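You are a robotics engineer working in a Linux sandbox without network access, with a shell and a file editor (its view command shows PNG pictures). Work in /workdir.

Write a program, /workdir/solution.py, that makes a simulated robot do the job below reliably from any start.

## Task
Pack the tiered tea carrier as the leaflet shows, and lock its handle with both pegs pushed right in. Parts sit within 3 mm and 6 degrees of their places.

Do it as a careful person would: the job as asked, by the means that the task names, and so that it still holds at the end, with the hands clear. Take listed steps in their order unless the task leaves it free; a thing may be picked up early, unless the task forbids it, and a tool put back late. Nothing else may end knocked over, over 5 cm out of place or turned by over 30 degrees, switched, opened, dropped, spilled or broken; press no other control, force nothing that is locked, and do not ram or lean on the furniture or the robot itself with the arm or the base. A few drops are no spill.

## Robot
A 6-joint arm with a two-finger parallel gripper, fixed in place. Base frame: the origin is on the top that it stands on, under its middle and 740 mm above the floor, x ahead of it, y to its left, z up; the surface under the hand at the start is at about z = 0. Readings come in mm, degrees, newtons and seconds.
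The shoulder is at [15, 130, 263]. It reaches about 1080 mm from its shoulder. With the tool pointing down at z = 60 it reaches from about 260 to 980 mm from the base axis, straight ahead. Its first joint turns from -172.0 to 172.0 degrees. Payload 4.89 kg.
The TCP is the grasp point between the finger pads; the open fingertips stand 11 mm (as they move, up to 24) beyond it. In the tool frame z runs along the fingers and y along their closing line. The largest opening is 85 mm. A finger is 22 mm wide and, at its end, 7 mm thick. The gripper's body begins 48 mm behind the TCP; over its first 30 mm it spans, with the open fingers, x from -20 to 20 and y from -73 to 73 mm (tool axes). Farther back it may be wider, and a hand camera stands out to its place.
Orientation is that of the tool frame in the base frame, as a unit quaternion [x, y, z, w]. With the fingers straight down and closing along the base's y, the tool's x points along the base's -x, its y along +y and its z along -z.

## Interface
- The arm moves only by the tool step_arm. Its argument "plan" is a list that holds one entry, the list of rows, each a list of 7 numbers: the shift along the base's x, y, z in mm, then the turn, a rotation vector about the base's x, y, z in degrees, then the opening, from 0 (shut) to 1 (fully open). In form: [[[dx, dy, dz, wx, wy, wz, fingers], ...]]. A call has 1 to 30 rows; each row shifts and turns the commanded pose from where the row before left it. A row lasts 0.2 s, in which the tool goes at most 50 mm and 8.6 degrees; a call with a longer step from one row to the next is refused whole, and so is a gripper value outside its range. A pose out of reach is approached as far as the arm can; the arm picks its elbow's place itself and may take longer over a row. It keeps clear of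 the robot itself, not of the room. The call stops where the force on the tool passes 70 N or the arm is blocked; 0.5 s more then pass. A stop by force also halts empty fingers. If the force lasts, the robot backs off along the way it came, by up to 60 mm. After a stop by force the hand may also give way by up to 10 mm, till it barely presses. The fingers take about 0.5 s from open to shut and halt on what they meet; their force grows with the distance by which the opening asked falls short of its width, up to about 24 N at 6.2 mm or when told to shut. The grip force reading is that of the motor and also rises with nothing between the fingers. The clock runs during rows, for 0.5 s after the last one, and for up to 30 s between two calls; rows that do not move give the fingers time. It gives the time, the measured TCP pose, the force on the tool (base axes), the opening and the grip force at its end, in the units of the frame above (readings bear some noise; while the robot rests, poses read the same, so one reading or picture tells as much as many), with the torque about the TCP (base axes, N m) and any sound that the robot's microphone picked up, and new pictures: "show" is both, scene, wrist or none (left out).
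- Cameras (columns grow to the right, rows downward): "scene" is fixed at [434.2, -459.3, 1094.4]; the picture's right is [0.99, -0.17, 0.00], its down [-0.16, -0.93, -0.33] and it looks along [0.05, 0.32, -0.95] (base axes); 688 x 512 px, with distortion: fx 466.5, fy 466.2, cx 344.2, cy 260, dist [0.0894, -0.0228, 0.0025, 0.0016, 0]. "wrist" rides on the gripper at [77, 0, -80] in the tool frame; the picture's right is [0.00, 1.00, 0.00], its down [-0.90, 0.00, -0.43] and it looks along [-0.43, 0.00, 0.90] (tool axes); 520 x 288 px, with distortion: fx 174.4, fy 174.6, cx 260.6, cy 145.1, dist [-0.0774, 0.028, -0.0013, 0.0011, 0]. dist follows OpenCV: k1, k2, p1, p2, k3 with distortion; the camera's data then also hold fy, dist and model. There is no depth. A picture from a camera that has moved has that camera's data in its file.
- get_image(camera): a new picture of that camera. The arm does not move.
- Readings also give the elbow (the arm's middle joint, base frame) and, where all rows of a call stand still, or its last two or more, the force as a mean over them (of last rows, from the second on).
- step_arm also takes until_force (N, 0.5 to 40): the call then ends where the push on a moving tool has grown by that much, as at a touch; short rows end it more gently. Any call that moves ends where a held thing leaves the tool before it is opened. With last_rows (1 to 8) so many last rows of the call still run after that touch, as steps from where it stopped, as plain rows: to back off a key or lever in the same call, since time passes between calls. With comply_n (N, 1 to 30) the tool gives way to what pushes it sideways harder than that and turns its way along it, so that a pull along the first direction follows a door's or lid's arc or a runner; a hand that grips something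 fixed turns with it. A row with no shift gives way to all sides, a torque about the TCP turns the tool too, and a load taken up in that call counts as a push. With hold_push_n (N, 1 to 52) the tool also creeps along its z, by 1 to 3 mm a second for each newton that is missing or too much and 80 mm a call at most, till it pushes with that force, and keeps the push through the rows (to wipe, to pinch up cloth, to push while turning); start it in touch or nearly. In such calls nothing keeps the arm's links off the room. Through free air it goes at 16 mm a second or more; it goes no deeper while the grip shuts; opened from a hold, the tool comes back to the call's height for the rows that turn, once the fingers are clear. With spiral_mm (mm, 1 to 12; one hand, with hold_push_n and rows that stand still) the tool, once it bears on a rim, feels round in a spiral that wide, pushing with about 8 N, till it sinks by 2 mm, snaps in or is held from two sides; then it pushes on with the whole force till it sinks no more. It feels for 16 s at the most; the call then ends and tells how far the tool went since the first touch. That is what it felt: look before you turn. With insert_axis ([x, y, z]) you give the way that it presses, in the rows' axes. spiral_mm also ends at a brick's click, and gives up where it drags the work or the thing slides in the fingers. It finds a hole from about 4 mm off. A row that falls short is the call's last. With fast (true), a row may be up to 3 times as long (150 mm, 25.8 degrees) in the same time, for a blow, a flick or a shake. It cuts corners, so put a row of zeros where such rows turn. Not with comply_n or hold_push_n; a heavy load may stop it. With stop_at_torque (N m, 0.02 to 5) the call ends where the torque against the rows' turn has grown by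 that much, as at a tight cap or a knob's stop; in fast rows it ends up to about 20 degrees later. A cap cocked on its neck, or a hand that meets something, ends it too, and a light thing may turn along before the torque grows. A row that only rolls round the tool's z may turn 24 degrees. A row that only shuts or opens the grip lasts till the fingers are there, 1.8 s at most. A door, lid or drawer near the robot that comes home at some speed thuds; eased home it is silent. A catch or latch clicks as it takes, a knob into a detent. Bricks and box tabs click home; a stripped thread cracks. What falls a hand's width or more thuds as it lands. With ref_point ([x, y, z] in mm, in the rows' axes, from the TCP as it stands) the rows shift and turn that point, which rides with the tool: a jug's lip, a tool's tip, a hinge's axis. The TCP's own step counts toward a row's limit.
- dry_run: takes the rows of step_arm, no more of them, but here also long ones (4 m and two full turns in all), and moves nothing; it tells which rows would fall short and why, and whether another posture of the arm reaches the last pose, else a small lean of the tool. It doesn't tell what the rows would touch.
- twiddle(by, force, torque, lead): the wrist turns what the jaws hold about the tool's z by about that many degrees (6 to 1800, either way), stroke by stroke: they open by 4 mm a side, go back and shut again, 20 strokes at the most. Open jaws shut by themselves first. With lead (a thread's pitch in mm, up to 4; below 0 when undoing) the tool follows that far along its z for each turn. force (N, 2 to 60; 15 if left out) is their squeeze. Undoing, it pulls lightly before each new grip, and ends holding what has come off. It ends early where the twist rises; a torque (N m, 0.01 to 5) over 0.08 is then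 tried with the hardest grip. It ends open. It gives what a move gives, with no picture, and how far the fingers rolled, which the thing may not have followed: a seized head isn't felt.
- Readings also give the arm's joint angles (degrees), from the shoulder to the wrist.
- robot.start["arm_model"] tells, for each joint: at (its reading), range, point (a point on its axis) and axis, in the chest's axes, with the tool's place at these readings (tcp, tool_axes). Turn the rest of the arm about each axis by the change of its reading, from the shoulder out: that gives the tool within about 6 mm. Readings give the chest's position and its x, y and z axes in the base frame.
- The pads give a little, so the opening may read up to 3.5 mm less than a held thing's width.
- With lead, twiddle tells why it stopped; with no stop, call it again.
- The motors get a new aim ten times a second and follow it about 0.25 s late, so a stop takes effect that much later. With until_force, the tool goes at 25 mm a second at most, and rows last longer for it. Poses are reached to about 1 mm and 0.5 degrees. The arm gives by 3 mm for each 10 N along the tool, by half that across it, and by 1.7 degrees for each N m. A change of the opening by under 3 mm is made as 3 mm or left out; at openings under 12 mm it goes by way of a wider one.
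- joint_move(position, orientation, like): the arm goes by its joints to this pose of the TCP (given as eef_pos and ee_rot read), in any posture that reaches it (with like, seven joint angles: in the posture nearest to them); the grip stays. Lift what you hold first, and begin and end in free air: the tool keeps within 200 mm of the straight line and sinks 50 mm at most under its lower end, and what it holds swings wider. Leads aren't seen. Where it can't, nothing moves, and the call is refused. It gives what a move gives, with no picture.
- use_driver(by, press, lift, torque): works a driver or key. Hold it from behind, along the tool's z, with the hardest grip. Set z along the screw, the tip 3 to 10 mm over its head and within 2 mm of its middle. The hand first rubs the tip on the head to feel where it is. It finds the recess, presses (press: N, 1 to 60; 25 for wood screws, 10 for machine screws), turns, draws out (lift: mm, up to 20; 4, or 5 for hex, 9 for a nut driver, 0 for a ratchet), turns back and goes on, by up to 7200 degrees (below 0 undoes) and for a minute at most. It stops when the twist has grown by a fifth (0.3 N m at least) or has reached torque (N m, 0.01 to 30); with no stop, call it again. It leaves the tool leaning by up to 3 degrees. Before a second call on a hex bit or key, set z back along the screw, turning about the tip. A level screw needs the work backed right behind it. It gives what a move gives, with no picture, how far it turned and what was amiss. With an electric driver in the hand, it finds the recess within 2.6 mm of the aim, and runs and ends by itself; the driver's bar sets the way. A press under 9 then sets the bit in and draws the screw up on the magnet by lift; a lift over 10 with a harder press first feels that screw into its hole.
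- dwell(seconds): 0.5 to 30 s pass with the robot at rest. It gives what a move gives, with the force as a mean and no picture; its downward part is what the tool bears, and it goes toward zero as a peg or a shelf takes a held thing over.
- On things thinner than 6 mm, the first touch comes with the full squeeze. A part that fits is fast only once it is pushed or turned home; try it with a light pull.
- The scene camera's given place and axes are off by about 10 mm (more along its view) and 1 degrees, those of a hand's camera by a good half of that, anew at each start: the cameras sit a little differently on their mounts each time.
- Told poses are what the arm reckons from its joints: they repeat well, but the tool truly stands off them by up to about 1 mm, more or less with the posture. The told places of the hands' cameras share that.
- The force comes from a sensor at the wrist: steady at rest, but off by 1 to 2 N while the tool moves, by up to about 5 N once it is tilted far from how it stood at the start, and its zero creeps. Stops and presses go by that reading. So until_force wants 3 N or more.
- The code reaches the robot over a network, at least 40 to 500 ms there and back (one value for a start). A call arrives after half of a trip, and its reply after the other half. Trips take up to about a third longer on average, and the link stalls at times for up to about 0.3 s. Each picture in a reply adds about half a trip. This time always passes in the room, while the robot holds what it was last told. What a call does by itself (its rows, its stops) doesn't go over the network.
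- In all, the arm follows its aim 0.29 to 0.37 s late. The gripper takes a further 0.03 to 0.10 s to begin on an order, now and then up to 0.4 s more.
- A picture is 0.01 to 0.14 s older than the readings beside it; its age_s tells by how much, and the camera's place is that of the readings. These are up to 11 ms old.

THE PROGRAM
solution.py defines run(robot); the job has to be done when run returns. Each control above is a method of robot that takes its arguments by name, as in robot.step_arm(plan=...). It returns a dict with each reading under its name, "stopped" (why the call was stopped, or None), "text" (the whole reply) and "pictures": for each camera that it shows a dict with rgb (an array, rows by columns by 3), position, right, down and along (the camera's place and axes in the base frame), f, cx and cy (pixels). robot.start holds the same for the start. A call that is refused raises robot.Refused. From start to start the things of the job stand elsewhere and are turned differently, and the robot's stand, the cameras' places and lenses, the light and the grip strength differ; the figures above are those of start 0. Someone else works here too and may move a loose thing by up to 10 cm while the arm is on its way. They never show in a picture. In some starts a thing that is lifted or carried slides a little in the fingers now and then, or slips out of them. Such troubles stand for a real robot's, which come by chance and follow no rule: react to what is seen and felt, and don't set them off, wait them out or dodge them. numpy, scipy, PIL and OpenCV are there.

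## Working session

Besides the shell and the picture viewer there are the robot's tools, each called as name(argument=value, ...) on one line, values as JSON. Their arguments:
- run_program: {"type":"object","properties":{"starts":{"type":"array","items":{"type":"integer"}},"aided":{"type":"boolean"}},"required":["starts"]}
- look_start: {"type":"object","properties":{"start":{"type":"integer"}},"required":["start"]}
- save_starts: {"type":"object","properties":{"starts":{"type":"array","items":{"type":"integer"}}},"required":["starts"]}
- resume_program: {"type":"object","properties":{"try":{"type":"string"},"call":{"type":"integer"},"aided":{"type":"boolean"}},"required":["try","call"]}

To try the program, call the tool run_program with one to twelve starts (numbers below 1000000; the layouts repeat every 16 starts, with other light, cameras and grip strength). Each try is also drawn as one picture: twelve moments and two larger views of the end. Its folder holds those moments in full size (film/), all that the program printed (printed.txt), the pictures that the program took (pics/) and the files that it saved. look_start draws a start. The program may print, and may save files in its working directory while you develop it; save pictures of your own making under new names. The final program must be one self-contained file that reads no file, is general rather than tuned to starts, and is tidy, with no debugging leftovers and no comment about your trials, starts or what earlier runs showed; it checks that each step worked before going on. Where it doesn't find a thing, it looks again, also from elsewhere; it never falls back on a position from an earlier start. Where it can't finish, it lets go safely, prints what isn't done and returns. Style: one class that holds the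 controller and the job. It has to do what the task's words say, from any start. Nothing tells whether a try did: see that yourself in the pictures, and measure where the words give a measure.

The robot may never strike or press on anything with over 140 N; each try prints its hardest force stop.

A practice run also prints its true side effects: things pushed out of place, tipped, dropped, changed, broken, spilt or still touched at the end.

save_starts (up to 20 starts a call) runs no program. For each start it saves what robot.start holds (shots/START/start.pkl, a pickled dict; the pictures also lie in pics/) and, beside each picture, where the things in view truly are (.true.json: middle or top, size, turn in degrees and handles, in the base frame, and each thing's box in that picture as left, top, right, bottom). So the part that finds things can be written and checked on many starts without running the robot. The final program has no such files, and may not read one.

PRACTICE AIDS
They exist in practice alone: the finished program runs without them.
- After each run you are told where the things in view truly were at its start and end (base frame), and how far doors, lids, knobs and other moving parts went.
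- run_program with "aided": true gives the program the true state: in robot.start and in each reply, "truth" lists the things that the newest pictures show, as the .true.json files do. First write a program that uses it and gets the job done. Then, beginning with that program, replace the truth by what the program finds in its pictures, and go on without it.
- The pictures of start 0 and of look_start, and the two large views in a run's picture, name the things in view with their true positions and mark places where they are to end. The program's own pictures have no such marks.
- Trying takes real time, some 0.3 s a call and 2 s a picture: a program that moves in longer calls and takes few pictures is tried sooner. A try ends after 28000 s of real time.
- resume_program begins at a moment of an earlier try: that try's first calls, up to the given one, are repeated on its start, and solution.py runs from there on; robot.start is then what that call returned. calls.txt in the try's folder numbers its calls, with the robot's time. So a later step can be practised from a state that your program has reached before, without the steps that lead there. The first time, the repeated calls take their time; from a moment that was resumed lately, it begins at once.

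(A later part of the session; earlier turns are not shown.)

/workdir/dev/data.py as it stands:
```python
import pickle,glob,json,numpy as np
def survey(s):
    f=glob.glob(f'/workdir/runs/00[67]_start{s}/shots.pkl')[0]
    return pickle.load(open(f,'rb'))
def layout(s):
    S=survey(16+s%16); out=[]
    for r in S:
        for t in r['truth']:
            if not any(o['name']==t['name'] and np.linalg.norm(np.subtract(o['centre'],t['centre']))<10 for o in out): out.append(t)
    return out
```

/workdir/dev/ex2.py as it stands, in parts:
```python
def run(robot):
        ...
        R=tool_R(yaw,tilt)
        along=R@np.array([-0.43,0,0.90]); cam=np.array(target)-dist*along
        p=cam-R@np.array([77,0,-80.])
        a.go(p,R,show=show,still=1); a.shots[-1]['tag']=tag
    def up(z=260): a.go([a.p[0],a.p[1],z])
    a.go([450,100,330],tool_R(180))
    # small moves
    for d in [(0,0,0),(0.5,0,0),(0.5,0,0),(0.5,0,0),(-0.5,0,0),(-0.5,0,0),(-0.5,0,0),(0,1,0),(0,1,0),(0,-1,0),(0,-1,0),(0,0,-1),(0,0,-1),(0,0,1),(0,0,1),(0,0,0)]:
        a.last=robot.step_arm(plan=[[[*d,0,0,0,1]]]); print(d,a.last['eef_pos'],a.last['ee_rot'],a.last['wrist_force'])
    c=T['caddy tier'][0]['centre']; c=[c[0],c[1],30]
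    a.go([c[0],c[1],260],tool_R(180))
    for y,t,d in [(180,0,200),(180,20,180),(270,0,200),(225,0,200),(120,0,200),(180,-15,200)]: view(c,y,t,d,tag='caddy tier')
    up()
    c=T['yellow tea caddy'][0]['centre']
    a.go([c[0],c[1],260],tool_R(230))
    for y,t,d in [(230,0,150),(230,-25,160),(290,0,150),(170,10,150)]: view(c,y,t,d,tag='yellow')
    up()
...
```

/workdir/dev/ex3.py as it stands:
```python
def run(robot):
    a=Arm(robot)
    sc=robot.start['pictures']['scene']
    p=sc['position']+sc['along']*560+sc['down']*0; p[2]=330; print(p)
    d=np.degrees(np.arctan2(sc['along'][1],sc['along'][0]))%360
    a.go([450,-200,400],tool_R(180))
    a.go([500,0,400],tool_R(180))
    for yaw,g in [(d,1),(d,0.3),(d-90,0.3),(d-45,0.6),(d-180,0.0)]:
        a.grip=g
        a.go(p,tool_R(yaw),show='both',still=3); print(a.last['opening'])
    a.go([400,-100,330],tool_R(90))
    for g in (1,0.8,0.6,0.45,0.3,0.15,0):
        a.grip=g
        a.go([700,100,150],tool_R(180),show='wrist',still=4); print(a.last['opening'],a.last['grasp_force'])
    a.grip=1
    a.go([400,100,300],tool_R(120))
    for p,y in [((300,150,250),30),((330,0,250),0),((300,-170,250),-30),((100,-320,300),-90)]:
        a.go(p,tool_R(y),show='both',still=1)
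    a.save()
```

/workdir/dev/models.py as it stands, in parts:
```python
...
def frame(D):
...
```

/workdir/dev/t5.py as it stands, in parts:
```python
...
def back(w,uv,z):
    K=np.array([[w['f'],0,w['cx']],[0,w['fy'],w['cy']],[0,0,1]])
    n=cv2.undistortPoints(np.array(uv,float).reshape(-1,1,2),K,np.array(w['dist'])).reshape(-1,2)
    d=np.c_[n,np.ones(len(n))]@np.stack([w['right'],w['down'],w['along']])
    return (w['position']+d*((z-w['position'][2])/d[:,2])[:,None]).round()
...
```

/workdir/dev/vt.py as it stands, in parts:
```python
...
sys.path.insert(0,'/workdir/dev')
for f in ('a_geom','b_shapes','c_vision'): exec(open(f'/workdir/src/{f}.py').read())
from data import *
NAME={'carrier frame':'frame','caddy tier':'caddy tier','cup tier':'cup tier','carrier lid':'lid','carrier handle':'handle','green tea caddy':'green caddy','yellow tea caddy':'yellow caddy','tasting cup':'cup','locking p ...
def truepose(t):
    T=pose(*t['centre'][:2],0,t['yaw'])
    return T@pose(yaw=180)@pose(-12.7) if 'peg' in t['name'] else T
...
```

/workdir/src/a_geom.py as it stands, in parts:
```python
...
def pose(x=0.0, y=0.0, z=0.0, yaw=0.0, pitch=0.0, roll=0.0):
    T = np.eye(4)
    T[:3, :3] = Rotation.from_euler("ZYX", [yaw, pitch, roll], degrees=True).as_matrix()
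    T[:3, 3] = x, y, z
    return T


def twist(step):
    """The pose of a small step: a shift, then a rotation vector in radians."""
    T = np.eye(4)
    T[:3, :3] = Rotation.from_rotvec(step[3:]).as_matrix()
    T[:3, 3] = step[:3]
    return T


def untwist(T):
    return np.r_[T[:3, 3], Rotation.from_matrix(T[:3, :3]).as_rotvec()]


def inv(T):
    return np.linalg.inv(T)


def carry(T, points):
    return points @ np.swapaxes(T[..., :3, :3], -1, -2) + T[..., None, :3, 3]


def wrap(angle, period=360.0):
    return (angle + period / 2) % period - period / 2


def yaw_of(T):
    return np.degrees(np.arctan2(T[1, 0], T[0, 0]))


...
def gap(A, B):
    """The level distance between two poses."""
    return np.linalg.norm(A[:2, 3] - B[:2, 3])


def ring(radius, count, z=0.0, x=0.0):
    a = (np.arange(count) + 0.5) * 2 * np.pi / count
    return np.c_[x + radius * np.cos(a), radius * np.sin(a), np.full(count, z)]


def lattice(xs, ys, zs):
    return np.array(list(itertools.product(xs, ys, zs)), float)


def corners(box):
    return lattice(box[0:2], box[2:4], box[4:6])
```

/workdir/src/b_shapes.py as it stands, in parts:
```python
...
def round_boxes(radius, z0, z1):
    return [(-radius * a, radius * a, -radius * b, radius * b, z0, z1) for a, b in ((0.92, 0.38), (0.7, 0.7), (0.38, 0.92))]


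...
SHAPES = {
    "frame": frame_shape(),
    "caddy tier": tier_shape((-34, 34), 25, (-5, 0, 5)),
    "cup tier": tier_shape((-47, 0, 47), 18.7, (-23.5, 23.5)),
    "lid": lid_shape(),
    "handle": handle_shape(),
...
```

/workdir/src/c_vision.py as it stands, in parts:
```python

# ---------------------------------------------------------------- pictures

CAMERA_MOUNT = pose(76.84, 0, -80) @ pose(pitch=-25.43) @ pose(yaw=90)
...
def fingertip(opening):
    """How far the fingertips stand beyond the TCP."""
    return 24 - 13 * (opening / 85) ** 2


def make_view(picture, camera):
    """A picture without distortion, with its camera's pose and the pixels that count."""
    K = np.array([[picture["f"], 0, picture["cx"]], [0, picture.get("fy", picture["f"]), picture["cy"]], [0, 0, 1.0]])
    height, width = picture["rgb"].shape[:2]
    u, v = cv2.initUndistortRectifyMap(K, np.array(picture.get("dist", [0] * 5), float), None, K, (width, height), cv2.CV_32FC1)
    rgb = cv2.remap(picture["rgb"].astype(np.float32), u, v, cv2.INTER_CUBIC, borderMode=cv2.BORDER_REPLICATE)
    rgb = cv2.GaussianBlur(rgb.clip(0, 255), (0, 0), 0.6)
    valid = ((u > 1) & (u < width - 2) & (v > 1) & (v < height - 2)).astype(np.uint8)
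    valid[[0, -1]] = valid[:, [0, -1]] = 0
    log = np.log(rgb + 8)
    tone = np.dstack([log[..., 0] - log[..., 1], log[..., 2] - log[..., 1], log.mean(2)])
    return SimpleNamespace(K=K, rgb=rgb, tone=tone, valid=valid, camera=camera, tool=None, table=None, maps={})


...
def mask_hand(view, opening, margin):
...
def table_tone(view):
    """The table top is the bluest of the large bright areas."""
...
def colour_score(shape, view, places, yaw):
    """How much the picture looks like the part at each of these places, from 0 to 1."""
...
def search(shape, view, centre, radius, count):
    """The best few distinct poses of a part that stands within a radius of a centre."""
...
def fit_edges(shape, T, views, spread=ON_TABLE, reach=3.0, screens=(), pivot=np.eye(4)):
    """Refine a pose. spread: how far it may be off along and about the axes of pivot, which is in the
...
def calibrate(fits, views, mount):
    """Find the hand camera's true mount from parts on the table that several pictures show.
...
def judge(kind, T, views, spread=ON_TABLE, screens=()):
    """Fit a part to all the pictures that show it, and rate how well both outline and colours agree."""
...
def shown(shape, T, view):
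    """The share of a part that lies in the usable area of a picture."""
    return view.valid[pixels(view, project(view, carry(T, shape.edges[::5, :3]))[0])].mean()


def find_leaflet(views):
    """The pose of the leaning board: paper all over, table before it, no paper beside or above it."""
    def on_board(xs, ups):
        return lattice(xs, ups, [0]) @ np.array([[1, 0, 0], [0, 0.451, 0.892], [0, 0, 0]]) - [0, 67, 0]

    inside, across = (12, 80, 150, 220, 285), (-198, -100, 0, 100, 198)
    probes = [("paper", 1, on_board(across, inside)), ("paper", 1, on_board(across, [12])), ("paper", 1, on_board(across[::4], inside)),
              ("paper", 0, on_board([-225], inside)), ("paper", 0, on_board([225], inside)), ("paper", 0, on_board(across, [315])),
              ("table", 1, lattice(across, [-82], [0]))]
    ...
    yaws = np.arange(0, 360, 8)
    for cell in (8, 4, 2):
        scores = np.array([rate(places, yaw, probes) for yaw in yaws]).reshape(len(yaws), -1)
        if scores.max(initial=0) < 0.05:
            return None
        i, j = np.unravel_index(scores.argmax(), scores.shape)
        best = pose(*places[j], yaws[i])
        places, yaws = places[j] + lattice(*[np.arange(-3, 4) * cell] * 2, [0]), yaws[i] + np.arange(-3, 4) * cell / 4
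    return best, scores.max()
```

```bash
cd /workdir; cat > src/d_arm.py <<'E'


# ---------------------------------------------------------------- the arm

SHOULDER = np.array([60.0, 0.0, 263.0])
UPPER_ARM, FOREARM, SIDE_STEP, WRIST, HAND = 425.0, 392.0, 134.0, 100.0, 242.0
JOINT_RANGE = np.array([[-165, 165], [-90, 108], [14, 156.5], [-60, 268], [25, 155], [-170, 170]])
PLATE = np.array([[-130, 150, -216, 135, 70, 100]], float)
POLE = np.array([-90.0, -160.0])
DOWN = np.diag([1.0, -1.0, -1.0, 1.0])


def solve_arm(T):
    """The joint angles for a stack of tool poses, and the middles of balls that fill the links."""
    x, z = T[:, :3, 0], T[:, :3, 2]
    w = T[:, :3, 3] - HAND * z - SHOULDER
    q1 = np.arctan2(w[:, 1], w[:, 0]) - np.arcsin(SIDE_STEP / np.hypot(w[:, 0], w[:, 1]).clip(SIDE_STEP))
    out, side = np.c_[np.cos(q1), np.sin(q1), 0 * q1], np.c_[-np.sin(q1), np.cos(q1), 0 * q1]
    q5 = np.arccos((z * side).sum(1).clip(-1, 1))
    link = np.cross(z, side) / np.sin(q5).clip(1e-6)[:, None]
    bend = w - WRIST * link
    reach, rise = (bend * out).sum(1), bend[:, 2]
    q3 = np.arccos(((reach ** 2 + rise ** 2 - UPPER_ARM ** 2 - FOREARM ** 2) / (2 * UPPER_ARM * FOREARM)).clip(-1, 1))
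    q2 = np.arctan2(reach, rise) - np.arctan2(FOREARM * np.sin(q3), UPPER_ARM + FOREARM * np.cos(q3))
    q4 = q2 + q3 + np.arctan2(link[:, 2], (link * out).sum(1))
    q6 = np.arctan2((np.cross(x, link) * z).sum(1), -(link * x).sum(1))

    def balls(*places):
        return np.stack(places, 1) + SHOULDER

    elbow = UPPER_ARM * (out * np.sin(q2)[:, None] + [0, 0, 1] * np.cos(q2)[:, None])
    fore = bend - SIDE_STEP * side
    return SimpleNamespace(
        joints=np.degrees(np.c_[q1, q2, q3, q4, q5, q6]), forward=(w * out).sum(1),
        upper=balls(*[SIDE_STEP * side + share * elbow for share in np.linspace(0, 1, 9)]),
        fore=balls(*[elbow + share * (fore - elbow) for share in np.linspace(0, 1, 9)]),
        wrist=balls((fore + bend) / 2, bend, bend - 20 * link, w, w - 20 * z, w + 60 * z))


def hand_boxes(opening):
    h, tip = opening / 2, fingertip(opening)
    finger = [(-11, 11, h, h + 7.5, tip - 38, tip), (-9, 9, h, h + 14, tip - 38, tip - 8), (-15, 15, h, h + 30, -60, tip - 37)]
    wide = max(64, h + 32)
    return np.array(finger + [(x0, x1, -y1, -y0, z0, z1) for x0, x1, y0, y1, z0, z1 in finger]
                    + [(-20, 20, -wide, wide, -100, -48), (-52, -33, -17, 17, -128, -86), (68, 102, -16, 16, -122, -82),
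                       (30, 80, -12, 12, -135, -100)] + round_boxes(41, -170, -78), float)


# ---------------------------------------------------------------- keeping clear

def middles(boxes):
    return (boxes[:, 1::2] + boxes[:, 0::2]) / 2


def halves(boxes):
    return (boxes[:, 1::2] - boxes[:, 0::2]) / 2


def ball_gaps(points, boxes):
    """For each set of points, the least distance from some boxes."""
    return np.linalg.norm((np.abs(points[:, :, None] - middles(boxes)) - halves(boxes)).clip(0), axis=3).min((1, 2))


def box_gaps(T, moving, fixed):
    """For each pose of some moving boxes, a lower bound of their distance from some fixed ones."""
    own, eye = np.swapaxes(T[:, :3, :3], 1, 2), np.broadcast_to(np.eye(3), (len(T), 3, 3))
    axes = np.concatenate([eye, own, np.cross(eye[:, :, None], own[:, None]).reshape(-1, 9, 3) + [0, 0, 1e-6]], 1)
    axes /= np.linalg.norm(axes, axis=2, keepdims=True)
    apart = np.abs((axes @ np.swapaxes(carry(T, middles(moving)), 1, 2))[..., None] - (axes @ middles(fixed).T)[:, :, None])
    apart -= (np.abs(axes @ T[:, :3, :3]) @ halves(moving).T)[..., None] + (np.abs(axes) @ halves(fixed).T)[:, :, None]
    return apart.max(1).min((1, 2))


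def hull(boxes):
    return np.c_[boxes[:, 0::2].min(0), boxes[:, 1::2].max(0)].reshape(1, 6)


def body_gaps(T, boxes, obstacles):
    """The distance of a body from each obstacle (boxes, pose, margin), less that margin."""
    gaps = []
    for fixed, place, margin in obstacles:
        within = inv(place) @ T
        distance = box_gaps(within, hull(boxes), hull(fixed))
        near = distance < margin + 40
        if near.any():
            distance[near] = box_gaps(within[near], boxes, fixed)
        gaps.append(distance - margin)
    return np.array(gaps).reshape(-1, len(T)).T


def robot_gaps(T, boxes, arm):
    """The distance of a body from the robot's plate, pole, column and long links."""
    column = np.broadcast_to(SHOULDER - lattice([0], [0], (0, 50, 100, 150)), (len(T), 4, 3))
    pole = np.broadcast_to(lattice(POLE[:1], POLE[1:], range(120, 600, 40)), (len(T), 12, 3))
    into = inv(T)
    gaps = [ball_gaps(carry(into, balls), boxes) - radius for balls, radius in ((column, 85), (pole, 55), (arm.upper, 70), (arm.fore, 50))]
    return np.c_[np.array(gaps).T, body_gaps(T, boxes, [(PLATE, np.eye(4), 4)])]


def clearances(T, opening, obstacles, load=None):
    """A row for each tool pose with the room that is left all round; below 0 the pose won't do.
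    load: the boxes of a held part, its pose in the tool frame, and the obstacles that it must miss."""
    arm, hand = solve_arm(T), hand_boxes(opening)
    links = np.concatenate([arm.fore, arm.wrist], 1)
    columns = [3 * (arm.joints - JOINT_RANGE[:, 0]), 3 * (JOINT_RANGE[:, 1] - arm.joints), arm.forward - 110,
               np.linalg.norm(np.concatenate([links, arm.upper], 1)[..., :2] - POLE, axis=2).min(1) - 112,
               np.linalg.norm(arm.wrist[:, :, None] - arm.upper[:, None], axis=3).min((1, 2)) - 112,
               ball_gaps(links, PLATE) - 65, links[..., 2].min(1) - 70,
               robot_gaps(T, hand, arm), body_gaps(T, hand, obstacles),
               carry(T, np.vstack([corners(box) for box in hand]))[..., 2].min(1) - 1.5]
    columns += [ball_gaps(carry(inv(place), links), boxes) - 58 - margin for boxes, place, margin in obstacles]
    if load:
        boxes, in_hand, others = load
        columns += [robot_gaps(T @ in_hand, boxes, arm), body_gaps(T @ in_hand, boxes, others)]
    return np.column_stack(columns)


def crowding(gaps):
    """A cost that grows as the room gets small."""
    return np.where(gaps.min(1) < 0, np.inf, np.exp(-gaps.clip(0) / 7).sum(1))


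# ---------------------------------------------------------------- paths

def hand_pose(x, y, z, yaw, lean=0.0):
    """The tool points down with the camera towards yaw; a lean swings the fingers away from that side."""
    return pose(x, y, z, yaw, lean) @ DOWN


def shifted(T, shift):
    return pose(*shift) @ T


def polar(T):
    """A tool pose as bearing and distance from the base axis, height, and three angles."""
    x, y, z = T[:3, 3] - [SHOULDER[0], 0, 0]
    return np.r_[np.degrees(np.arctan2(y, x)), np.hypot(x, y), z, Rotation.from_matrix((T @ DOWN)[:3, :3]).as_euler("ZYX", degrees=True)]


def from_polar(c):
    c = np.atleast_2d(c)
    T = np.tile(np.eye(4), (len(c), 1, 1))
    T[:, :3, :3] = Rotation.from_euler("ZYX", c[:, 3:], degrees=True).as_matrix()
    T[:, :3, 3] = np.c_[SHOULDER[0] + c[:, 1] * np.cos(np.radians(c[:, 0])), c[:, 1] * np.sin(np.radians(c[:, 0])), c[:, 2]]
    return T @ DOWN


def eased(rows):
    """The shares of a way that is gone in so many rows at full speed, with a soft start and end."""
    count = int(rows) + 3
    speed = np.minimum(np.minimum(np.arange(count), np.arange(count)[::-1]) * 0.45 + 0.3, 1)
    return np.cumsum(speed) / speed.sum()


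def arc(a, b, pace):
    """Tool poses between two polar poses, about pace mm apart."""
    d = np.abs(b - a)
    rows = max(np.linalg.norm([np.radians(d[0]) * max(a[1], b[1]), d[1], d[2]]) / pace, (d[3] + np.hypot(d[4], d[5])) / 7.5)
    return from_polar(a + eased(rows)[:, None] * (b - a))


def line(A, B, pace, even=False):
    """Tool poses on the straight way between two poses, about pace mm apart."""
    step = untwist(inv(A) @ B)
    rows = max(np.linalg.norm(step[:3]) / pace, np.degrees(np.linalg.norm(step[3:])) / min(pace, 7))
    shares = np.linspace(0, 1, int(rows) + 2)[1:] if even else eased(rows)
    return np.array([A @ twist(share * step) for share in shares])


def route(A, B, opening, obstacles, load=None, pace=40):
    """A clear way from one tool pose to another: up, round the base, and down. None if there is none."""
    a, b = polar(A), polar(B)
    b[3] = a[3] + wrap(b[3] - a[3])
    best, least = None, np.inf
    options = itertools.product((0, 40, 90, 150), (None, 450, 620), (0, -360 * np.sign(b[3] - a[3])))
    for rise, radius, turn in sorted(options, key=lambda o: o[0] / 200 + bool(o[1])):
        extra = rise / 200 + bool(radius)
        if extra >= least:
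            break
        end = b + [0, 0, 0, turn, 0, 0]
        keys = np.array([a, a, a, end, end, end])
        keys[1:5, 2] = max(a[2], b[2]) + rise
        keys[2:4, 1] = radius or keys[2:4, 1]
        path = np.concatenate([arc(p, q, pace) for p, q in zip(keys, keys[1:]) if np.abs(p - q).max() > 1e-6] + [B[None]])
        if np.abs(np.diff(solve_arm(np.r_[A[None], path]).joints, axis=0)).max() > 40:
            continue
        gaps = clearances(np.r_[A[None], path], opening, obstacles, load)
        gaps = gaps[1:] - np.minimum(gaps[[0, -1]].min(0) - 2, 0)
        cost = extra + 3 * crowding(gaps.min(0)[None] / 2)[0] - 3 * crowding(gaps[[0, -1]].min(0)[None] / 2)[0]
        if cost < least:
            best, least = path, cost
    return best


# ---------------------------------------------------------------- ways to hold a part

def make_grips(width, wide, spots, floor, leans):
    """Tool poses in a part's frame. spots: (x, y, z, yaw, cost) between the pads; floor: how low they may go."""
    poses, costs = [], []
    for (x, y, z, yaw, cost), lean in itertools.product(spots, leans):
        slope = np.radians(abs(lean))
        beyond = (z - floor - 11 * np.sin(slope)) / np.cos(slope)
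        poses.append(hand_pose(x, y, z, yaw, lean) @ pose(z=beyond - fingertip(width)))
        costs.append(cost + (lean / 25) ** 2)
    return SimpleNamespace(width=width, wide=wide, poses=np.array(poses), costs=np.array(costs))


LEANS = (0, -8, 8, -16, 16, -24, 24, -32, 32, -40, 40)
TIER_GRIPS = make_grips(6, 30, [(x, 52, 38, yaw, abs(x) / 20) for x in (0, -15, 15, -30, 30) for yaw in (0, 180)]
                        + [(77, y, 38, yaw, 1 + abs(y) / 20) for y in (0, -15, 15) for yaw in (90, -90)], 20, LEANS + (-48, 48))
CADDY_GRIPS = make_grips(47.5, 68, [(0, 0, 26, 0, 0)], 13, LEANS + (-48, 48))
GRIPS = {
    "caddy tier": TIER_GRIPS,
    "cup tier": TIER_GRIPS,
    "green caddy": CADDY_GRIPS,
    "yellow caddy": CADDY_GRIPS,
    "cup": make_grips(40, 62, [(0, 0, 30, 0, 0)], 15, LEANS),
    "lid": make_grips(18, 42, [(0, 0, 25, yaw, 0.2 * bool(yaw)) for yaw in range(0, 180, 30)], 15.5, LEANS),
    "handle": make_grips(14.6, 40, [(x, 0, 45, 0, abs(x) / 10) for x in (0, -15, 15)], 27, LEANS),
    "peg": make_grips(15.5, 36, [(x, 0, 12, yaw, (-4 - x) / 4 + yaw / 120) for x in (-4.5, -7) for yaw in (0, 180)], 3, LEANS),
}


def turns(kind):
    """The turns that leave a part as it is."""
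    return np.array([pose(yaw=yaw) for yaw in np.arange(0, 360, SHAPES[kind].period or 15)])
E
cd dev; sed -i "s/('a_geom','b_shapes','c_vision')/('a_geom','b_shapes','c_vision','d_arm')/" vt.py; cat > p1.py <<'E'
from vt import *
LEAF={0:(854,50,-49),1:(718,625,4),2:(905,1,-45),3:(769,633,-2),4:(917,-12,-46),5:(983,-190,-51),6:(814,637,-4),7:(605,-713,-84),8:(629,627,-3),9:(950,-112,-43),10:(761,625,-1),11:(653,633,-1),12:(851,5,-53),13:(257,-561,180),14:(940,-47,-43),15:(616,593,-3)}
STEPS=[('caddy tier',pose(z=13)),('green caddy',pose(-34,0,22.5)),('yellow caddy',pose(34,0,22.5)),('cup tier',pose(z=59)),('cup',pose(-47,0,68.5)),('cup',pose(47,0,68.5)),('cup',pose(0,0,68.5)),('lid',pose(z=105)),('handle',pose(z=139)),('peg',pose(-100.6,0,151)),('peg',pose(100.6,0,151,180))]
for s in range(16):
    P=[SimpleNamespace(kind=NAME[t['name']],T=truepose(t),done='frame' in t['name']) for t in layout(s) if 'leaflet' not in t['name']]
    F=[p for p in P if p.kind=='frame'][0].T
    Lf=pose(*LEAF[s][:2],0,LEAF[s][2])@pose(y=-29)
    fixed=[(np.array([[-210,210,-3,3,0,297.]]),Lf@pose(y=-67,roll=-26.8),12),(np.array([[-900,900,125,300,0,1500.]]),Lf,12)]
    out=[]; t0=time.time()
    for k,seat in STEPS:
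        p=[p for p in P if p.kind==k and not p.done][0]; g=GRIPS[k]; S=turns(k)
        def obs(): return fixed+[(SHAPES[q.kind].boxes,q.T,0.3 if q.done or q is p else 5) for q in P]
        def cost(T,op,back):
            X=(T@S[:,None]@g.poses).reshape(-1,4,4)
            return X,crowding(np.minimum(clearances(X,op,obs()),clearances(pose(z=back)@X,op,obs()))).reshape(len(S),-1)
        X,a=cost(p.T,g.wide,10); p.T=F@seat; Y,b=cost(p.T,g.width+9,40); p.done=True
        c=a.min(0)+b.min(0)+g.costs; i=c.argmin()
        out.append(f"{k[0]+k[-1]}:{np.isfinite(c).sum()}/{polar(g.poses[i])[4]:.0f}"+('' if np.isfinite(c[i]) else f'!!({np.isfinite(a).sum()},{np.isfinite(b).sum()})'))
    print(s,' '.join(out),round(time.time()-t0,1))
E
export OMP_NUM_THREADS=1 OPENBLAS_NUM_THREADS=1; python3 p1.py
```

```text
0 cr:78/0 gy:8/16 yy:9/8 cr:12/-32 cp:9/0 cp:9/0 cp:7/0 ld:61/0 he:16/-8 pg:22/8 pg:42/0 1.4
1 cr:78/0 gy:8/16 yy:9/8 cr:16/32 cp:9/0 cp:8/8 cp:7/0 ld:66/0 he:33/0 pg:22/0 pg:18/0 1.4
2 cr:78/0 gy:8/16 yy:9/8 cr:13/-32 cp:9/0 cp:9/0 cp:7/0 ld:65/0 he:16/-16 pg:24/-8 pg:42/0 1.3
3 cr:78/0 gy:6/16 yy:9/8 cr:94/8 cp:9/0 cp:9/0 cp:7/0 ld:43/-8 he:33/0 pg:36/0 pg:42/0 1.3
4 cr:78/8 gy:9/8 yy:9/8 cr:25/-24 cp:9/0 cp:9/0 cp:7/0 ld:64/0 he:32/0 pg:42/0 pg:42/0 1.5
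5 cr:78/0 gy:9/8 yy:8/16 cr:47/-8 cp:9/0 cp:8/-8 cp:4/-16 ld:65/0 he:33/0 pg:20/8 pg:10/-16 1.7
6 cr:78/0 gy:4/24 yy:9/8 cr:92/0 cp:9/0 cp:6/-16 cp:7/0 ld:60/0 he:33/0 pg:24/-16 pg:42/0 1.9
7 cr:78/0 gy:2/-32 yy:9/8 cr:45/-8 cp:6/-16 cp:9/0 cp:7/0 ld:66/0 he:33/0 pg:21/0 pg:40/0 1.4
8 cr:78/0 gy:9/8 yy:9/8 cr:94/0 cp:9/0 cp:9/0 cp:7/0 ld:64/0 he:33/0 pg:20/0 pg:38/0 1.5
9 cr:78/0 gy:8/16 yy:9/8 cr:29/-24 cp:9/0 cp:6/-16 cp:7/0 ld:52/0 he:33/0 pg:26/-16 pg:38/0 1.6
10 cr:78/0 gy:6/16 yy:9/8 cr:29/24 cp:9/0 cp:9/0 cp:7/0 ld:66/0 he:33/0 pg:28/-8 pg:32/0 1.5
11 cr:78/0 gy:8/16 yy:9/8 cr:26/-24 cp:9/0 cp:9/0 cp:7/0 ld:62/0 he:33/8 pg:32/0 pg:36/0 1.9
12 cr:65/0 gy:4/24 yy:9/8 cr:16/-16 cp:9/-8 cp:9/0 cp:7/0 ld:58/0 he:27/-8 pg:14/0 pg:0/0!!(16,20) 1.9
13 cr:61/0 gy:9/8 yy:8/8 cr:94/0 cp:9/0 cp:9/-8 cp:7/0 ld:32/16 he:33/0 pg:10/-24 pg:30/0 1.6
14 cr:78/0 gy:4/-24 yy:9/8 cr:12/-32 cp:9/0 cp:9/0 cp:7/0 ld:64/0 he:33/0 pg:41/0 pg:34/0 1.6
15 cr:74/0 gy:2/-32 yy:9/8 cr:12/-32 cp:9/0 cp:9/0 cp:7/0 ld:64/0 he:28/0 pg:42/8 pg:40/0 1.7
```

```bash
cd /workdir; cat >> src/b_shapes.py <<'E'
LEAFLET = np.array([[-210, 210, -3, 3, 0, 297]], float), pose(y=-67, roll=-26.8)
BEHIND_LEAFLET = np.array([[-210, 210, 0, 130, 0, 120], [-1500, 1500, 130, 400, 0, 1500]], float)

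# The leaflet's steps: each part with its place in the frame.
STEPS = [
    ("caddy tier", pose(z=13)),
    ("green caddy", pose(-34, 0, 22.5)),
    ("yellow caddy", pose(34, 0, 22.5)),
    ("cup tier", pose(z=59)),
    ("cup", pose(0, 0, 68.5)),
    ("cup", pose(-47, 0, 68.5)),
    ("cup", pose(47, 0, 68.5)),
    ("lid", pose(z=105)),
    ("handle", pose(z=139)),
    ("peg", pose(-100.6, 0, 151)),
    ("peg", pose(100.6, 0, 151, 180)),
]


def joined(members):
    """One shape from shapes at poses that are about square to one another, less the edges where they touch."""
    boxes, edges = [], []
    for shape, T in members:
        square = pose(*T[:3, 3], 180 * round(yaw_of(T) / 180))
        ends = np.sort(carry(square, shape.boxes.reshape(-1, 3, 2).transpose(0, 2, 1)), axis=1)
        boxes.append(ends.transpose(0, 2, 1).reshape(-1, 6))
        own = shape.edges
        edges.append(np.c_[carry(T, own[:, :3]), (own[:, 3:12].reshape(-1, 3, 3) @ T[:3, :3].T).reshape(-1, 9), own[:, 12]])
    for i, j in itertools.permutations(range(len(members)), 2):
        points = edges[i][:, None, :3]
        edges[i] = edges[i][~((points > boxes[j][:, 0::2] - 1.2) & (points < boxes[j][:, 1::2] + 1.2)).all(2).any(1)]
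    return SimpleNamespace(boxes=np.vstack(boxes), edges=np.vstack(edges), period=180)
E
python3 - <<'E'
s=open('src/d_arm.py').read()
s=s.replace('''    poses, costs = [], []
''','''    poses, pivots, costs = [], [], []
''').replace('''        costs.append(cost + (lean / 25) ** 2)
''','''        pivots.append(pose(x, y, z, yaw))
        costs.append(cost + ((lean + 3) / 25) ** 2)
''').replace("poses=np.array(poses), costs","poses=np.array(poses), pivots=pivots, costs")
open('src/d_arm.py','w').write(s)
E
cat > src/e_job.py <<'E'


# ---------------------------------------------------------------- the job

OPEN = 85.0
ON_TABLE_TOP = np.array([SHOULDER[0], 0, 0]), 1100
SURE, LIKELY = 0.55, 0.36


class Trouble(Exception):
    """A step did not go as planned."""


class Packer:
    def __init__(self, robot):
        self.robot = robot
        self.reply = robot.start
        self.opening = OPEN
        self.mount = CAMERA_MOUNT
        self.table = None
        self.room = []
        self.frame = SimpleNamespace(kind="frame", T=None, seat=np.eye(4))
        self.parts = [self.frame] + [SimpleNamespace(kind=kind, T=None, seat=None) for kind, _ in STEPS]
        self.held = None

    # ------------------------------------------------------------ moving

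    def tool(self):
        T = pose(*self.reply["eef_pos"])
        T[:3, :3] = Rotation.from_quat(self.reply["ee_rot"]).as_matrix()
        return T

    def rows(self, path):
        path = np.concatenate([self.tool()[None], path])
        turn = Rotation.from_matrix(path[1:, :3, :3] @ np.swapaxes(path[:-1, :3, :3], 1, 2)).as_rotvec(degrees=True)
        return np.c_[np.diff(path[:, :3, 3], axis=0), turn, np.full(len(turn), self.opening / OPEN)].tolist()

    def step(self, rows, **options):
        """Run rows of any number. Tells whether something stopped them."""
        for first in range(0, len(rows), 30):
            self.reply = self.robot.step_arm(plan=[rows[first:first + 30]], **options)
            if self.held and self.reply["opening"] < GRIPS[self.held.part.kind].width * 0.7 - 2.5:
                self.drop()
            if self.reply["stopped"]:
                return True
        return False

    def drop(self):
        part, self.held = self.held.part, None
        part.T, part.last = None, self.tool()[:3, 3] * [1, 1, 0]
        raise Trouble(f"the {part.kind} slipped out of the fingers")

    def move(self, path, **options):
        if self.step(self.rows(path), **options):
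            raise Trouble(f"the arm was stopped: {self.reply['stopped']}")
        if np.linalg.norm(self.tool()[:3, 3] - path[-1][:3, 3]) > 6:
            raise Trouble("the arm fell short")

    def grip(self, opening):
        self.opening = opening
        self.step(self.rows([self.tool()]))

    def in_reach(self, path):
        every = len(path) // 29 + 1
        return "would fall short" not in self.robot.dry_run(plan=[self.rows(path[::-every][::-1])])

    def obstacles(self, close=None, without=None):
        """Everything known to stand on the table. The hand may come close to the carrier and to one more part."""
        return self.room + [(SHAPES[part.kind].boxes, part.T, 0.3 if part is close or part.seat is not None else 5)
                            for part in self.parts if part.T is not None and part is not without]

    def way_to(self, goal):
        part = self.held and self.held.part
        obstacles = self.obstacles(without=part)
        if part:
            return route(self.tool(), goal, GRIPS[part.kind].width, obstacles, (SHAPES[part.kind].boxes, self.held.T, obstacles), 28)
        return route(self.tool(), goal, self.opening, obstacles)

    def travel(self, goals):
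        """Go to the first of these tool poses that has a clear way; gives its number."""
        for number, goal in enumerate(goals):
            path = self.way_to(goal)
            if path is not None and self.in_reach(path):
                self.move(path)
                return number
        raise Trouble("there is no clear way")

    # ------------------------------------------------------------ looking

    def snap(self):
        """A picture from the hand at rest."""
        self.step(self.rows([self.tool()]), show="wrist")
        picture, tool = self.reply["pictures"]["wrist"], pose(*self.reply["eef_pos"])
        tool[:3, :3] = (camera_pose(picture) @ inv(CAMERA_MOUNT))[:3, :3]
        view = make_view(picture, tool @ self.mount)
        view.tool = tool
        mask_hand(view, self.reply["opening"], 9 if self.mount is CAMERA_MOUNT else 4)
        view.table = table_tone(view) if self.table is None else self.table
        return view

    def overview(self):
        picture = self.robot.get_image(camera="scene")["pictures"]["scene"]
        view = make_view(picture, camera_pose(picture))
        view.table = table_tone(view)
        return view

    def look_at(self, point, distance, yaw=None):
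        """A picture of a point from about above it, with the camera towards yaw as far as can be."""
        now = polar(self.tool())[3]
        goals, costs = [], []
        for turn, lean, farther in itertools.product(range(-180, 180, 20), (-12, -27, 3, 18, -42), (0, 60, 130)):
            T = hand_pose(*point, (now if yaw is None else yaw) + turn, lean)
            goals.append(T @ pose(pitch=-13) @ pose(z=-distance - farther) @ pose(pitch=13) @ pose(*-CAMERA_MOUNT[:3, 3]))
            costs.append(abs(turn) / (150 if yaw is None else 30) + ((lean + 12) / 20) ** 2 + farther / 50)
        goals = np.array(goals)
        costs = costs + 3 * crowding(clearances(goals, OPEN, self.obstacles()) - 8)
        self.opening = OPEN
        self.travel(goals[np.argsort(costs)[:min(8, np.isfinite(costs).sum())]])
        return self.snap()

    def survey(self):
        """Pictures of the whole table from high up, all round the middle of the scene camera's view."""
        camera = camera_pose(self.robot.start["pictures"]["scene"])
        middle = polar(camera @ pose(z=-camera[2, 3] / camera[2, 2]))[0]
        self.opening, views = OPEN, []
        for aside, radius, height, turn in ((-35, 480, 380, 180), (0, 500, 380, 180), (35, 460, 380, 180),
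                                            (45, 400, 340, 90), (5, 400, 340, 45), (-40, 400, 340, 20)):
            bearings = middle + aside * np.array([1, 0.7, 0.4])
            self.travel(from_polar([(bearing, radius, height, bearing + turn, -10, 0) for bearing in bearings]))
            views.append(self.snap())
        return views

    def learn_mount(self, views, known):
        """Calibrate the hand's camera on big parts; known: their kinds and rough poses."""
        fits = []
        for kind, T in known:
            shape, matches = SHAPES[kind], []
            for view in (view for view in views if shown(shape, T, view) > 0.6):
                for near in search(shape, view, T[:3, 3], 24, 1):
                    near = near @ pose(yaw=180 * round(wrap(yaw_of(near) - yaw_of(T)) / 180))
                    fit = max((fit_edges(shape, start, [view]) for start in (near, T)), key=lambda fit: fit.share)
                    matches += fit.matches if fit.share > 0.55 else []
            if len(matches) > 1:
                fits.append(SimpleNamespace(shape=shape, T=T, matches=matches))
        self.mount = calibrate(fits, views, self.mount)

    def is_free(self, kind, T):
        """Whether a part could stand there, with all else that is known."""
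        others = self.obstacles() + [(PLATE - [0, 0, 0, 0, 10, 0], np.eye(4), 0), (np.array([[-110, 130, -196, 115, -10, 70.0]]), np.eye(4), 0)]
        boxes = SHAPES[kind].boxes
        if kind == "cup tier" or kind == "caddy tier" or kind == "lid":
            boxes = hull(boxes)
        return body_gaps(T[None], boxes, [(b, S, 0) for b, S, _ in others[:-1]]).min() > -5

    def seek(self, views, centre, radius, kinds=SHAPES):
        """Look for the parts whose place isn't known."""
        for kind in kinds:
            missing, fits = [part for part in self.parts if part.kind == kind and part.T is None], []
            for view in [*views, None]:
                for T in search(SHAPES[kind], view, centre, radius, 4) if missing and view else ():
                    if self.is_free(kind, T) and all(gap(T, fit.T) > 8 for fit in fits if fit.quality > LIKELY):
                        fits.append(judge(kind, T, views))
                for fit in sorted(fits, key=lambda fit: -fit.quality):
                    if missing and fit.quality > (SURE if view else LIKELY) and self.is_free(kind, fit.T):
                        missing.pop().T = fit.T

    def take_stock(self):
        """Find the leaflet and every part, and calibrate the hand's camera on the way."""
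        views = self.survey()
        self.table = np.median([view.table for view in views], axis=0)
        for view in views:
            view.table = self.table
        rough = [(kind, T) for kind in ("frame", "caddy tier", "lid", "handle") if (T := best_guess(kind, views, *ON_TABLE_TOP)) is not None]
        self.learn_mount(views, rough)
        leaflet = find_leaflet(views + [self.overview()])
        if leaflet is not None:
            self.room = [(LEAFLET[0], leaflet @ LEAFLET[1], 14), (BEHIND_LEAFLET, leaflet, 14)]
        self.seek(views, *ON_TABLE_TOP)
        if self.frame.T is None:
            self.hunt(self.frame)
        bearing = polar(self.frame.T)[0]
        views += [self.look_at(self.frame.T[:3, 3] + [0, 0, 40], 260, bearing + turn) for turn in (30, 120, 210, 300)]
        self.learn_mount(views, [(part.kind, part.T) for part in self.parts if part.T is not None and SHAPES[part.kind].period == 180])
        for part in self.parts:
            if part.T is not None:
                part.T = judge(part.kind, part.T, views).T
        self.seek(views, *ON_TABLE_TOP)

    def hunt(self, part):
        """Look for a part where it was last, then where the scene camera hints at it, then all over the table."""
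        def places():
            if getattr(part, "last", None) is not None:
                yield part.last
            for T in search(SHAPES[part.kind], self.overview(), *ON_TABLE_TOP, 6):
                if self.is_free(part.kind, T):
                    yield T[:3, 3]
            middle = polar(self.frame.T if self.frame.T is not None else self.tool())[0]
            for radius, aside in ((800, 0), (800, -25), (800, 25), (450, 60), (450, 0), (450, -60), (800, -50)):
                yield from_polar((middle + aside, radius, 0, 0, 0, 0))[0, :3, 3]

        for place in places():
            try:
                self.seek([self.look_at(place, 330)], place, 320, [part.kind])
            except Trouble:
                continue
            if part.T is not None:
                return
        raise Trouble(f"the {part.kind} can't be found")

    def track(self, part, views):
        """Measure a part on the table anew; it may have been moved. Tells whether it is still about where it was."""
        before, shape = part.T, SHAPES[part.kind]
        screens = [(SHAPES[other.kind].boxes, other.T) for other in self.parts if other is not part and other.T is not None and gap(other.T, before) < 260]
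        fit = judge(part.kind, before, views, screens=screens)
        if fit.quality < SURE:
            fits = [judge(part.kind, T, views, screens=screens) for T in search(shape, views[-1], before[:3, 3], 18, 2)]
            fit = max([fit] + fits, key=lambda fit: fit.quality)
        if fit.quality > LIKELY:
            part.T = nearest_turn(part.kind, fit.T, before)
        else:
            part.T, part.last = None, before[:3, 3]
            self.seek(views[-1:], before[:3, 3], 130, [part.kind])
        return part.T is not None and gap(part.T, before) < 12 and abs(wrap(yaw_of(part.T) - yaw_of(before))) < 12

    def carrier(self):
        """The frame and all that is packed in it, as one shape."""
        return joined([(SHAPES[part.kind], part.seat) for part in self.parts if part.seat is not None])

    def set_frame(self, T):
        for part in self.parts:
            if part.seat is not None:
                part.T = T @ part.seat

    def track_carrier(self, view, screens, spread=1.0):
        fit = fit_edges(self.carrier(), self.frame.T, [view], (spread, spread, 0.3, 0.05, 0.05, spread / 2), screens=screens)
        if fit.share > 0.5:
            self.set_frame(fit.T)
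        return fit

    def track_held(self, view):
        """Measure how the held part sits in the fingers."""
        held = self.held
        shape, screens = SHAPES[held.part.kind], [(self.carrier().boxes, self.frame.T)]
        fit = fit_edges(shape, view.tool @ held.T, [view], (1.5, 0.4, 1.5, 1.5, 3, 1.5), 3, screens, held.pivot)
        held.T = inv(view.tool) @ fit.T
        return fit

    # ------------------------------------------------------------ taking a part

    def way_out(self, grasp, part, in_hand):
        """The shifts that lift a grasped part clear, drawing it out from under anything that overhangs it."""
        grips, others = GRIPS[part.kind], self.obstacles(without=part)
        load = SHAPES[part.kind].boxes, in_hand, others
        for distance in (0, 25, 50, 80):
            ways = [np.array([(0, 0, 0), (0, 0, 7), (x, y, 7), (x, y, 45)]) for x, y, _ in ring(distance, 16 if distance else 1)]
            costs = []
            for way in ways:
                samples = np.array([shifted(grasp, shift) for a, b in zip(way, way[1:]) for shift in np.linspace(a, b, 4)])
                gaps = clearances(samples, grips.width, others, load)
                top = clearances(pose(z=40) @ samples[-1:], grips.width, others, load)
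                costs.append(crowding((np.r_[gaps, top] - np.minimum(gaps[0] - 1, 0)).min(0)[None])[0])
            if np.isfinite(min(costs)):
                way = ways[np.argmin(costs)]
                return way[1:] if distance else way[-1:]
        return None

    def way_in(self, grasp, part):
        """The pose from which the open hand looks at a part and goes straight for it."""
        for hover in (grasp @ pose(z=-85), shifted(grasp @ pose(z=-40), (0, 0, 45)), shifted(grasp, (0, 0, 80)), grasp @ pose(z=-55)):
            if clearances(line(grasp, hover, 10, True), GRIPS[part.kind].wide, self.obstacles(part)).min() > 0:
                return hover
        return None

    def put_costs(self, part, puts):
        """How well the hand fits at these tool poses, on the way down to them and with the fingers eased."""
        lifts = [(0, 0, height) for height in (0, 25, 60, 110)]
        gaps = [clearances(shifted(puts, lift), GRIPS[part.kind].width + 9, self.obstacles(without=part)) for lift in lifts]
        return crowding(np.min(gaps, axis=0))

    def choose_grasp(self, part, targets):
        """The best way to hold a part that suits both its place and one of the targets, or None."""
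        grips, sides = GRIPS[part.kind], part.T @ turns(part.kind)
        takes = sides[:, None] @ grips.poses
        puts = self.put_costs(part, (targets[:, None] @ grips.poses).reshape(-1, 4, 4)).reshape(len(targets), -1)
        costs = crowding(clearances(takes.reshape(-1, 4, 4), grips.wide, self.obstacles(part))).reshape(len(sides), -1)
        costs += puts.min(0) + grips.costs + np.abs(wrap(np.degrees(np.arctan2(takes[..., 1, 0], takes[..., 0, 0])) - polar(self.tool())[3])) / 600
        for number in np.argsort(costs, axis=None)[:min(20, np.isfinite(costs).sum())]:
            side, i = np.unravel_index(number, costs.shape)
            grasp = takes[side, i]
            hover = self.way_in(grasp, part)
            shifts = None if hover is None else self.way_out(grasp, part, inv(grips.poses[i]))
            path = None if shifts is None else self.way_to(hover)
            if path is not None and self.in_reach(np.r_[path, [grasp], [shifted(grasp, shift) for shift in shifts]]):
                part.T = sides[side]
                return SimpleNamespace(path=path, hold=grips.poses[i], pivot=grips.pivots[i], back=inv(grasp) @ hover, shifts=shifts)
        return None

    def pick(self, part, targets):
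        """Take a part up so that it can be put at one of the targets. Tells whether there is a way to."""
        grips = GRIPS[part.kind]
        for _ in range(4):
            if part.T is None:
                self.hunt(part)
            self.opening = grips.wide
            plan = self.choose_grasp(part, targets)
            if plan is None:
                return False
            self.move(plan.path)
            views = [self.snap()]
            if not self.track(part, views):
                continue
            grasp = part.T @ plan.hold
            near = grasp @ twist(untwist(plan.back) * 35 / np.linalg.norm(plan.back[:3, 3]))
            self.move(line(self.tool(), near, 20))
            views.append(self.snap())
            if self.track(part, views):
                break
        else:
            raise Trouble(f"the {part.kind} doesn't stay where it is seen")
        self.move(line(self.tool(), part.T @ plan.hold, 5), until_force=8)
        self.grip(0)
        if not grips.width - 5 < self.reply["opening"] < grips.width + 3:
            raise Trouble(f"the fingers didn't close on the {part.kind}")
        self.held = SimpleNamespace(part=part, T=inv(plan.hold), pivot=plan.pivot)
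        part.seat = None
        grasp = self.tool()
        keys = [grasp] + [shifted(grasp, shift) for shift in plan.shifts]
        self.move(np.concatenate([line(a, b, 12) for a, b in zip(keys, keys[1:])]))
        self.track_held(self.snap())
        return True

    # ------------------------------------------------------------ putting a part in its place

    def target(self, kind, seat):
        """Where a part belongs; it follows the tier that it stands in or on."""
        tiers = [part.seat for part in self.parts if "tier" in part.kind and part.seat is not None and part.seat[2, 3] < seat[2, 3] - 3]
        if not tiers or kind in ("handle", "peg"):
            return self.frame.T @ seat
        below = tiers[-1]
        return self.frame.T @ pose(*below[:2, 3], 0, wrap(yaw_of(below), 180)) @ seat

    def aim(self, target, shift):
        """The tool pose that holds the part shifted from a target, along the target's axes."""
        return target @ pose(*shift) @ inv(self.held.T)

    def line_up(self, kind, seat):
        view = self.snap()
        self.track_held(view)
        self.track_carrier(view, [(SHAPES[kind].boxes, view.tool @ self.held.T)])
        return self.target(kind, seat)

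    def let_go(self, rise):
        part, self.held.part.T = self.held.part, self.tool() @ self.held.T
        self.held = None
        self.grip(GRIPS[part.kind].width + 9)
        self.move(line(self.tool(), shifted(self.tool(), (0, 0, rise)), 20))

    def put(self, part, seat):
        kind = part.kind
        seats = seat @ turns(kind)
        start = (-34, 0, 30) if kind == "peg" else (0, 0, 184 - seat[2, 3])
        costs = self.put_costs(part, self.target(kind, seat) @ turns(kind) @ inv(self.held.T))
        seats = seats[np.argsort(costs)[:max(1, min(6, np.isfinite(costs).sum()))]]
        seat = seats[self.travel([self.aim(self.target(kind, seat), start) for seat in seats])]
        target = self.line_up(kind, seat)
        if kind == "peg":
            self.move(line(self.tool(), self.aim(target, (-29, 0, 0.7)), 8), until_force=6)
            target = self.line_up(kind, seat)
            self.move(line(self.tool(), self.aim(target, (-28, 0, 0.6)), 2))
            self.step(self.rows(line(self.tool(), self.aim(target, (4, 0, 0.2)), 1.5, True)), until_force=8)
        else:
            self.move(line(self.tool(), self.aim(target, np.add(start, (0, 0, -6))), 5))
            self.move(line(self.tool(), self.aim(target, (0, 0, 33 if kind == "handle" else 10)), 5), until_force=6)
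            target = self.line_up(kind, seat)
            self.move(line(self.tool(), self.aim(target, (0, 0, 31 if kind == "handle" else 8)), 2))
            self.step(self.rows(line(self.tool(), self.aim(target, (0, 0, -4)), 1.2, True)), until_force=5)
        self.note_put(part, target)
        self.let_go(75)
        self.opening = OPEN
        view = self.snap()
        self.track_carrier(view, [(SHAPES[kind].boxes, target)])
        fit = fit_edges(SHAPES[kind], self.target(kind, seat), [view], (3, 3, 2, 2, 2, 3), screens=[(self.carrier().boxes, self.frame.T)])
        off = inv(self.target(kind, seat)) @ fit.T
        self.note_seat(part, fit, off)
        part.seat = inv(self.frame.T) @ self.target(kind, seat) @ (pose(*off[:2, 3], 0, yaw_of(off)) if "tier" in kind else np.eye(4))
        self.set_frame(self.frame.T)

    def pack(self):
        self.take_stock()
        for kind, seat in STEPS:
            loose = [part for part in self.parts if part.kind == kind and part.seat is None]
            part = min(loose, key=lambda part: np.inf if part.T is None else gap(part.T, self.frame.T))
            if not self.pick(part, self.target(kind, seat) @ turns(kind)):
                raise Trouble(f"no way to hold the {kind}")
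            self.put(part, seat)


def run(robot):
    Packer(robot).pack()
E
python3 - <<'E'
s=open('/workdir/src/c_vision.py').read()
s=s.replace('''def make_view(''','''def camera_pose(picture):
    T = pose(*picture["position"])
    T[:3, :3] = Rotation.from_matrix(np.array([picture["right"], picture["down"], picture["along"]]).T).as_matrix()
    return T


def make_view(''')
s=s.replace("    return best, scores.max()\n","    return best\n")
s=s.replace('''def find_leaflet''','''def best_guess(kind, views, centre, radius):
    """The rough pose of a big part, from the one picture that shows it best."""
    shape, best, most = SHAPES[kind], None, 0.4
    for view in views:
        for T in search(shape, view, centre, radius, 2):
            fit = fit_edges(shape, T, [view])
            quality = fit.share * colour_score(shape, view, fit.T[None, :3, 3], yaw_of(fit.T))[0] * shown(shape, fit.T, view)
            if quality > most:
                best, most = fit.T, quality
        if most > 0.62:
            break
    return best


def find_leaflet''')
open('/workdir/src/c_vision.py','w').write(s)
s=open('/workdir/src/d_arm.py').read()
s+='''

def nearest_turn(kind, T, like):
    """The pose T of a part, turned in a way that leaves it as it is to be most like another."""
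    turn, period = yaw_of(inv(T) @ like), SHAPES[kind].period
    return T @ pose(yaw=period * round(turn / period) if period else turn)
'''
open('/workdir/src/d_arm.py','w').write(s)
E
cat > dev/tail.py <<'E'


# ======== dev instrumentation
import pickle, time, traceback
_NAME={'carrier frame':'frame','caddy tier':'caddy tier','cup tier':'cup tier','carrier lid':'lid','carrier handle':'handle','green tea caddy':'green caddy','yellow tea caddy':'yellow caddy','tasting cup':'cup','locking peg':'peg','tea carrier leaflet':'leaflet'}
_log=open('log.txt','w'); _snaps=[]; _calls=[0]
def L(*a): print(f'[{_calls[0]}]',*a,file=_log,flush=True)
def _f(v,n=1): return '('+' '.join(f'{x:.{n}f}' for x in v)+')'
def _d(T): u=untwist(T); return _f(u[:3])+_f(np.degrees(u[3:]))
def _wrap(name,after):
    f=getattr(Packer,name)
    def g(self,*a,**k):
        pre=dict(held=self.held and self.held.T.copy(),frame=self.frame.T,T=getattr(a[0],'T',None) if a and isinstance(a[0],SimpleNamespace) else None,t=time.process_time())
        r=f(self,*a,**k); after(self,r,pre,*a,**k); return r
    setattr(Packer,name,g)
class _R:
    def __init__(s,r): s.r=r; s.start=r.start; s.Refused=r.Refused
    def __getattr__(s,n):
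        def g(**k):
            r=getattr(s.r,n)(**k); _calls[0]+=1
            if n=='dry_run' and 'would fall short' in r: L('  dry:',r['text'][:200].replace('\n',' '))
            elif n!='dry_run' and n!='get_image':
                extra=[x for x in r if x not in ('stopped','text','time_s','eef_pos','ee_rot','wrist_force','torque','opening','grasp_force','joint angles','elbow','pictures','truth','chest position','chest axes') and not x.startswith('joints allow') and 'mean' not in x]
                if r['stopped'] or extra: L('  stop:',str(r['stopped'])[:110],[(x,r[x]) for x in extra],_f(r['wrist_force']),r['opening'])
            return r
        return g
def _snap(self,v,pre):
    _snaps.append(dict(call=_calls[0],reply=dict(self.reply),mount=self.mount,table=v.table,held=self.held and (self.held.part.kind,self.held.T.copy(),self.held.pivot),parts=[(p.kind,p.T,p.seat) for p in self.parts]))
_wrap('snap',_snap)
_wrap('learn_mount',lambda s,r,pre,*a: L('mount',_d(inv(CAMERA_MOUNT)@s.mount),len(a[1])))
_wrap('take_stock',lambda s,r,pre: L('stock',[(p.kind,p.T is not None and _f([*p.T[:2,3],yaw_of(p.T)],0)) for p in s.parts],'cpu',round(time.process_time()-pre['t'])))
_wrap('track',lambda s,r,pre,p,v: L(' track',p.kind,r,p.T is not None and _f([*(p.T-pre['T'])[:2,3],wrap(yaw_of(p.T)-yaw_of(pre['T']))]),p.T is not None and round(judge(p.kind,p.T,v).quality,2)))
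_wrap('track_held',lambda s,r,pre,v: L(' held',_d(inv(pre['held']@s.held.pivot)@s.held.T@s.held.pivot),f'{r.share:.2f}/{r.count:.0f}','open',s.reply['opening']))
_wrap('track_carrier',lambda s,r,pre,*a: L(' carrier',_d(inv(pre['frame'])@r.T),f'{r.share:.2f}/{r.count:.0f}'))
_wrap('choose_grasp',lambda s,r,pre,p,t: L('GRASP',p.kind,r and (_f(polar(p.T@r.hold),0),len(r.shifts)),'cpu',round(time.process_time()-pre['t'],1),'t',s.reply['time_s']))
_wrap('hunt',lambda s,r,pre,p: L('hunted',p.kind,_f(p.T[:3,3])))
Packer.note_put=lambda s,p,t: L(' put off',_d(inv(t)@s.tool()@s.held.T),'F',_f(s.reply['wrist_force']))
Packer.note_seat=lambda s,p,f,o: L(' SEAT',p.kind,_d(o),f'{f.share:.2f}/{f.count:.0f}')
_run=run
def run(robot):
    try: _run(_R(robot))
    except Exception: L(traceback.format_exc()); print(traceback.format_exc()[-300:])
    pickle.dump(_snaps,open('snaps.pkl','wb'))
E
cat > build.sh <<'E'
#!/bin/bash
cd /workdir
cat src/a_geom.py src/b_shapes.py src/c_vision.py src/d_arm.py src/e_job.py > solution.py
[ "$1" = dev ] && cat dev/tail.py >> solution.py
python3 -c "import ast;ast.parse(open('solution.py').read())"
E
chmod +x build.sh; ./build.sh dev
```

```text
(no output)
```

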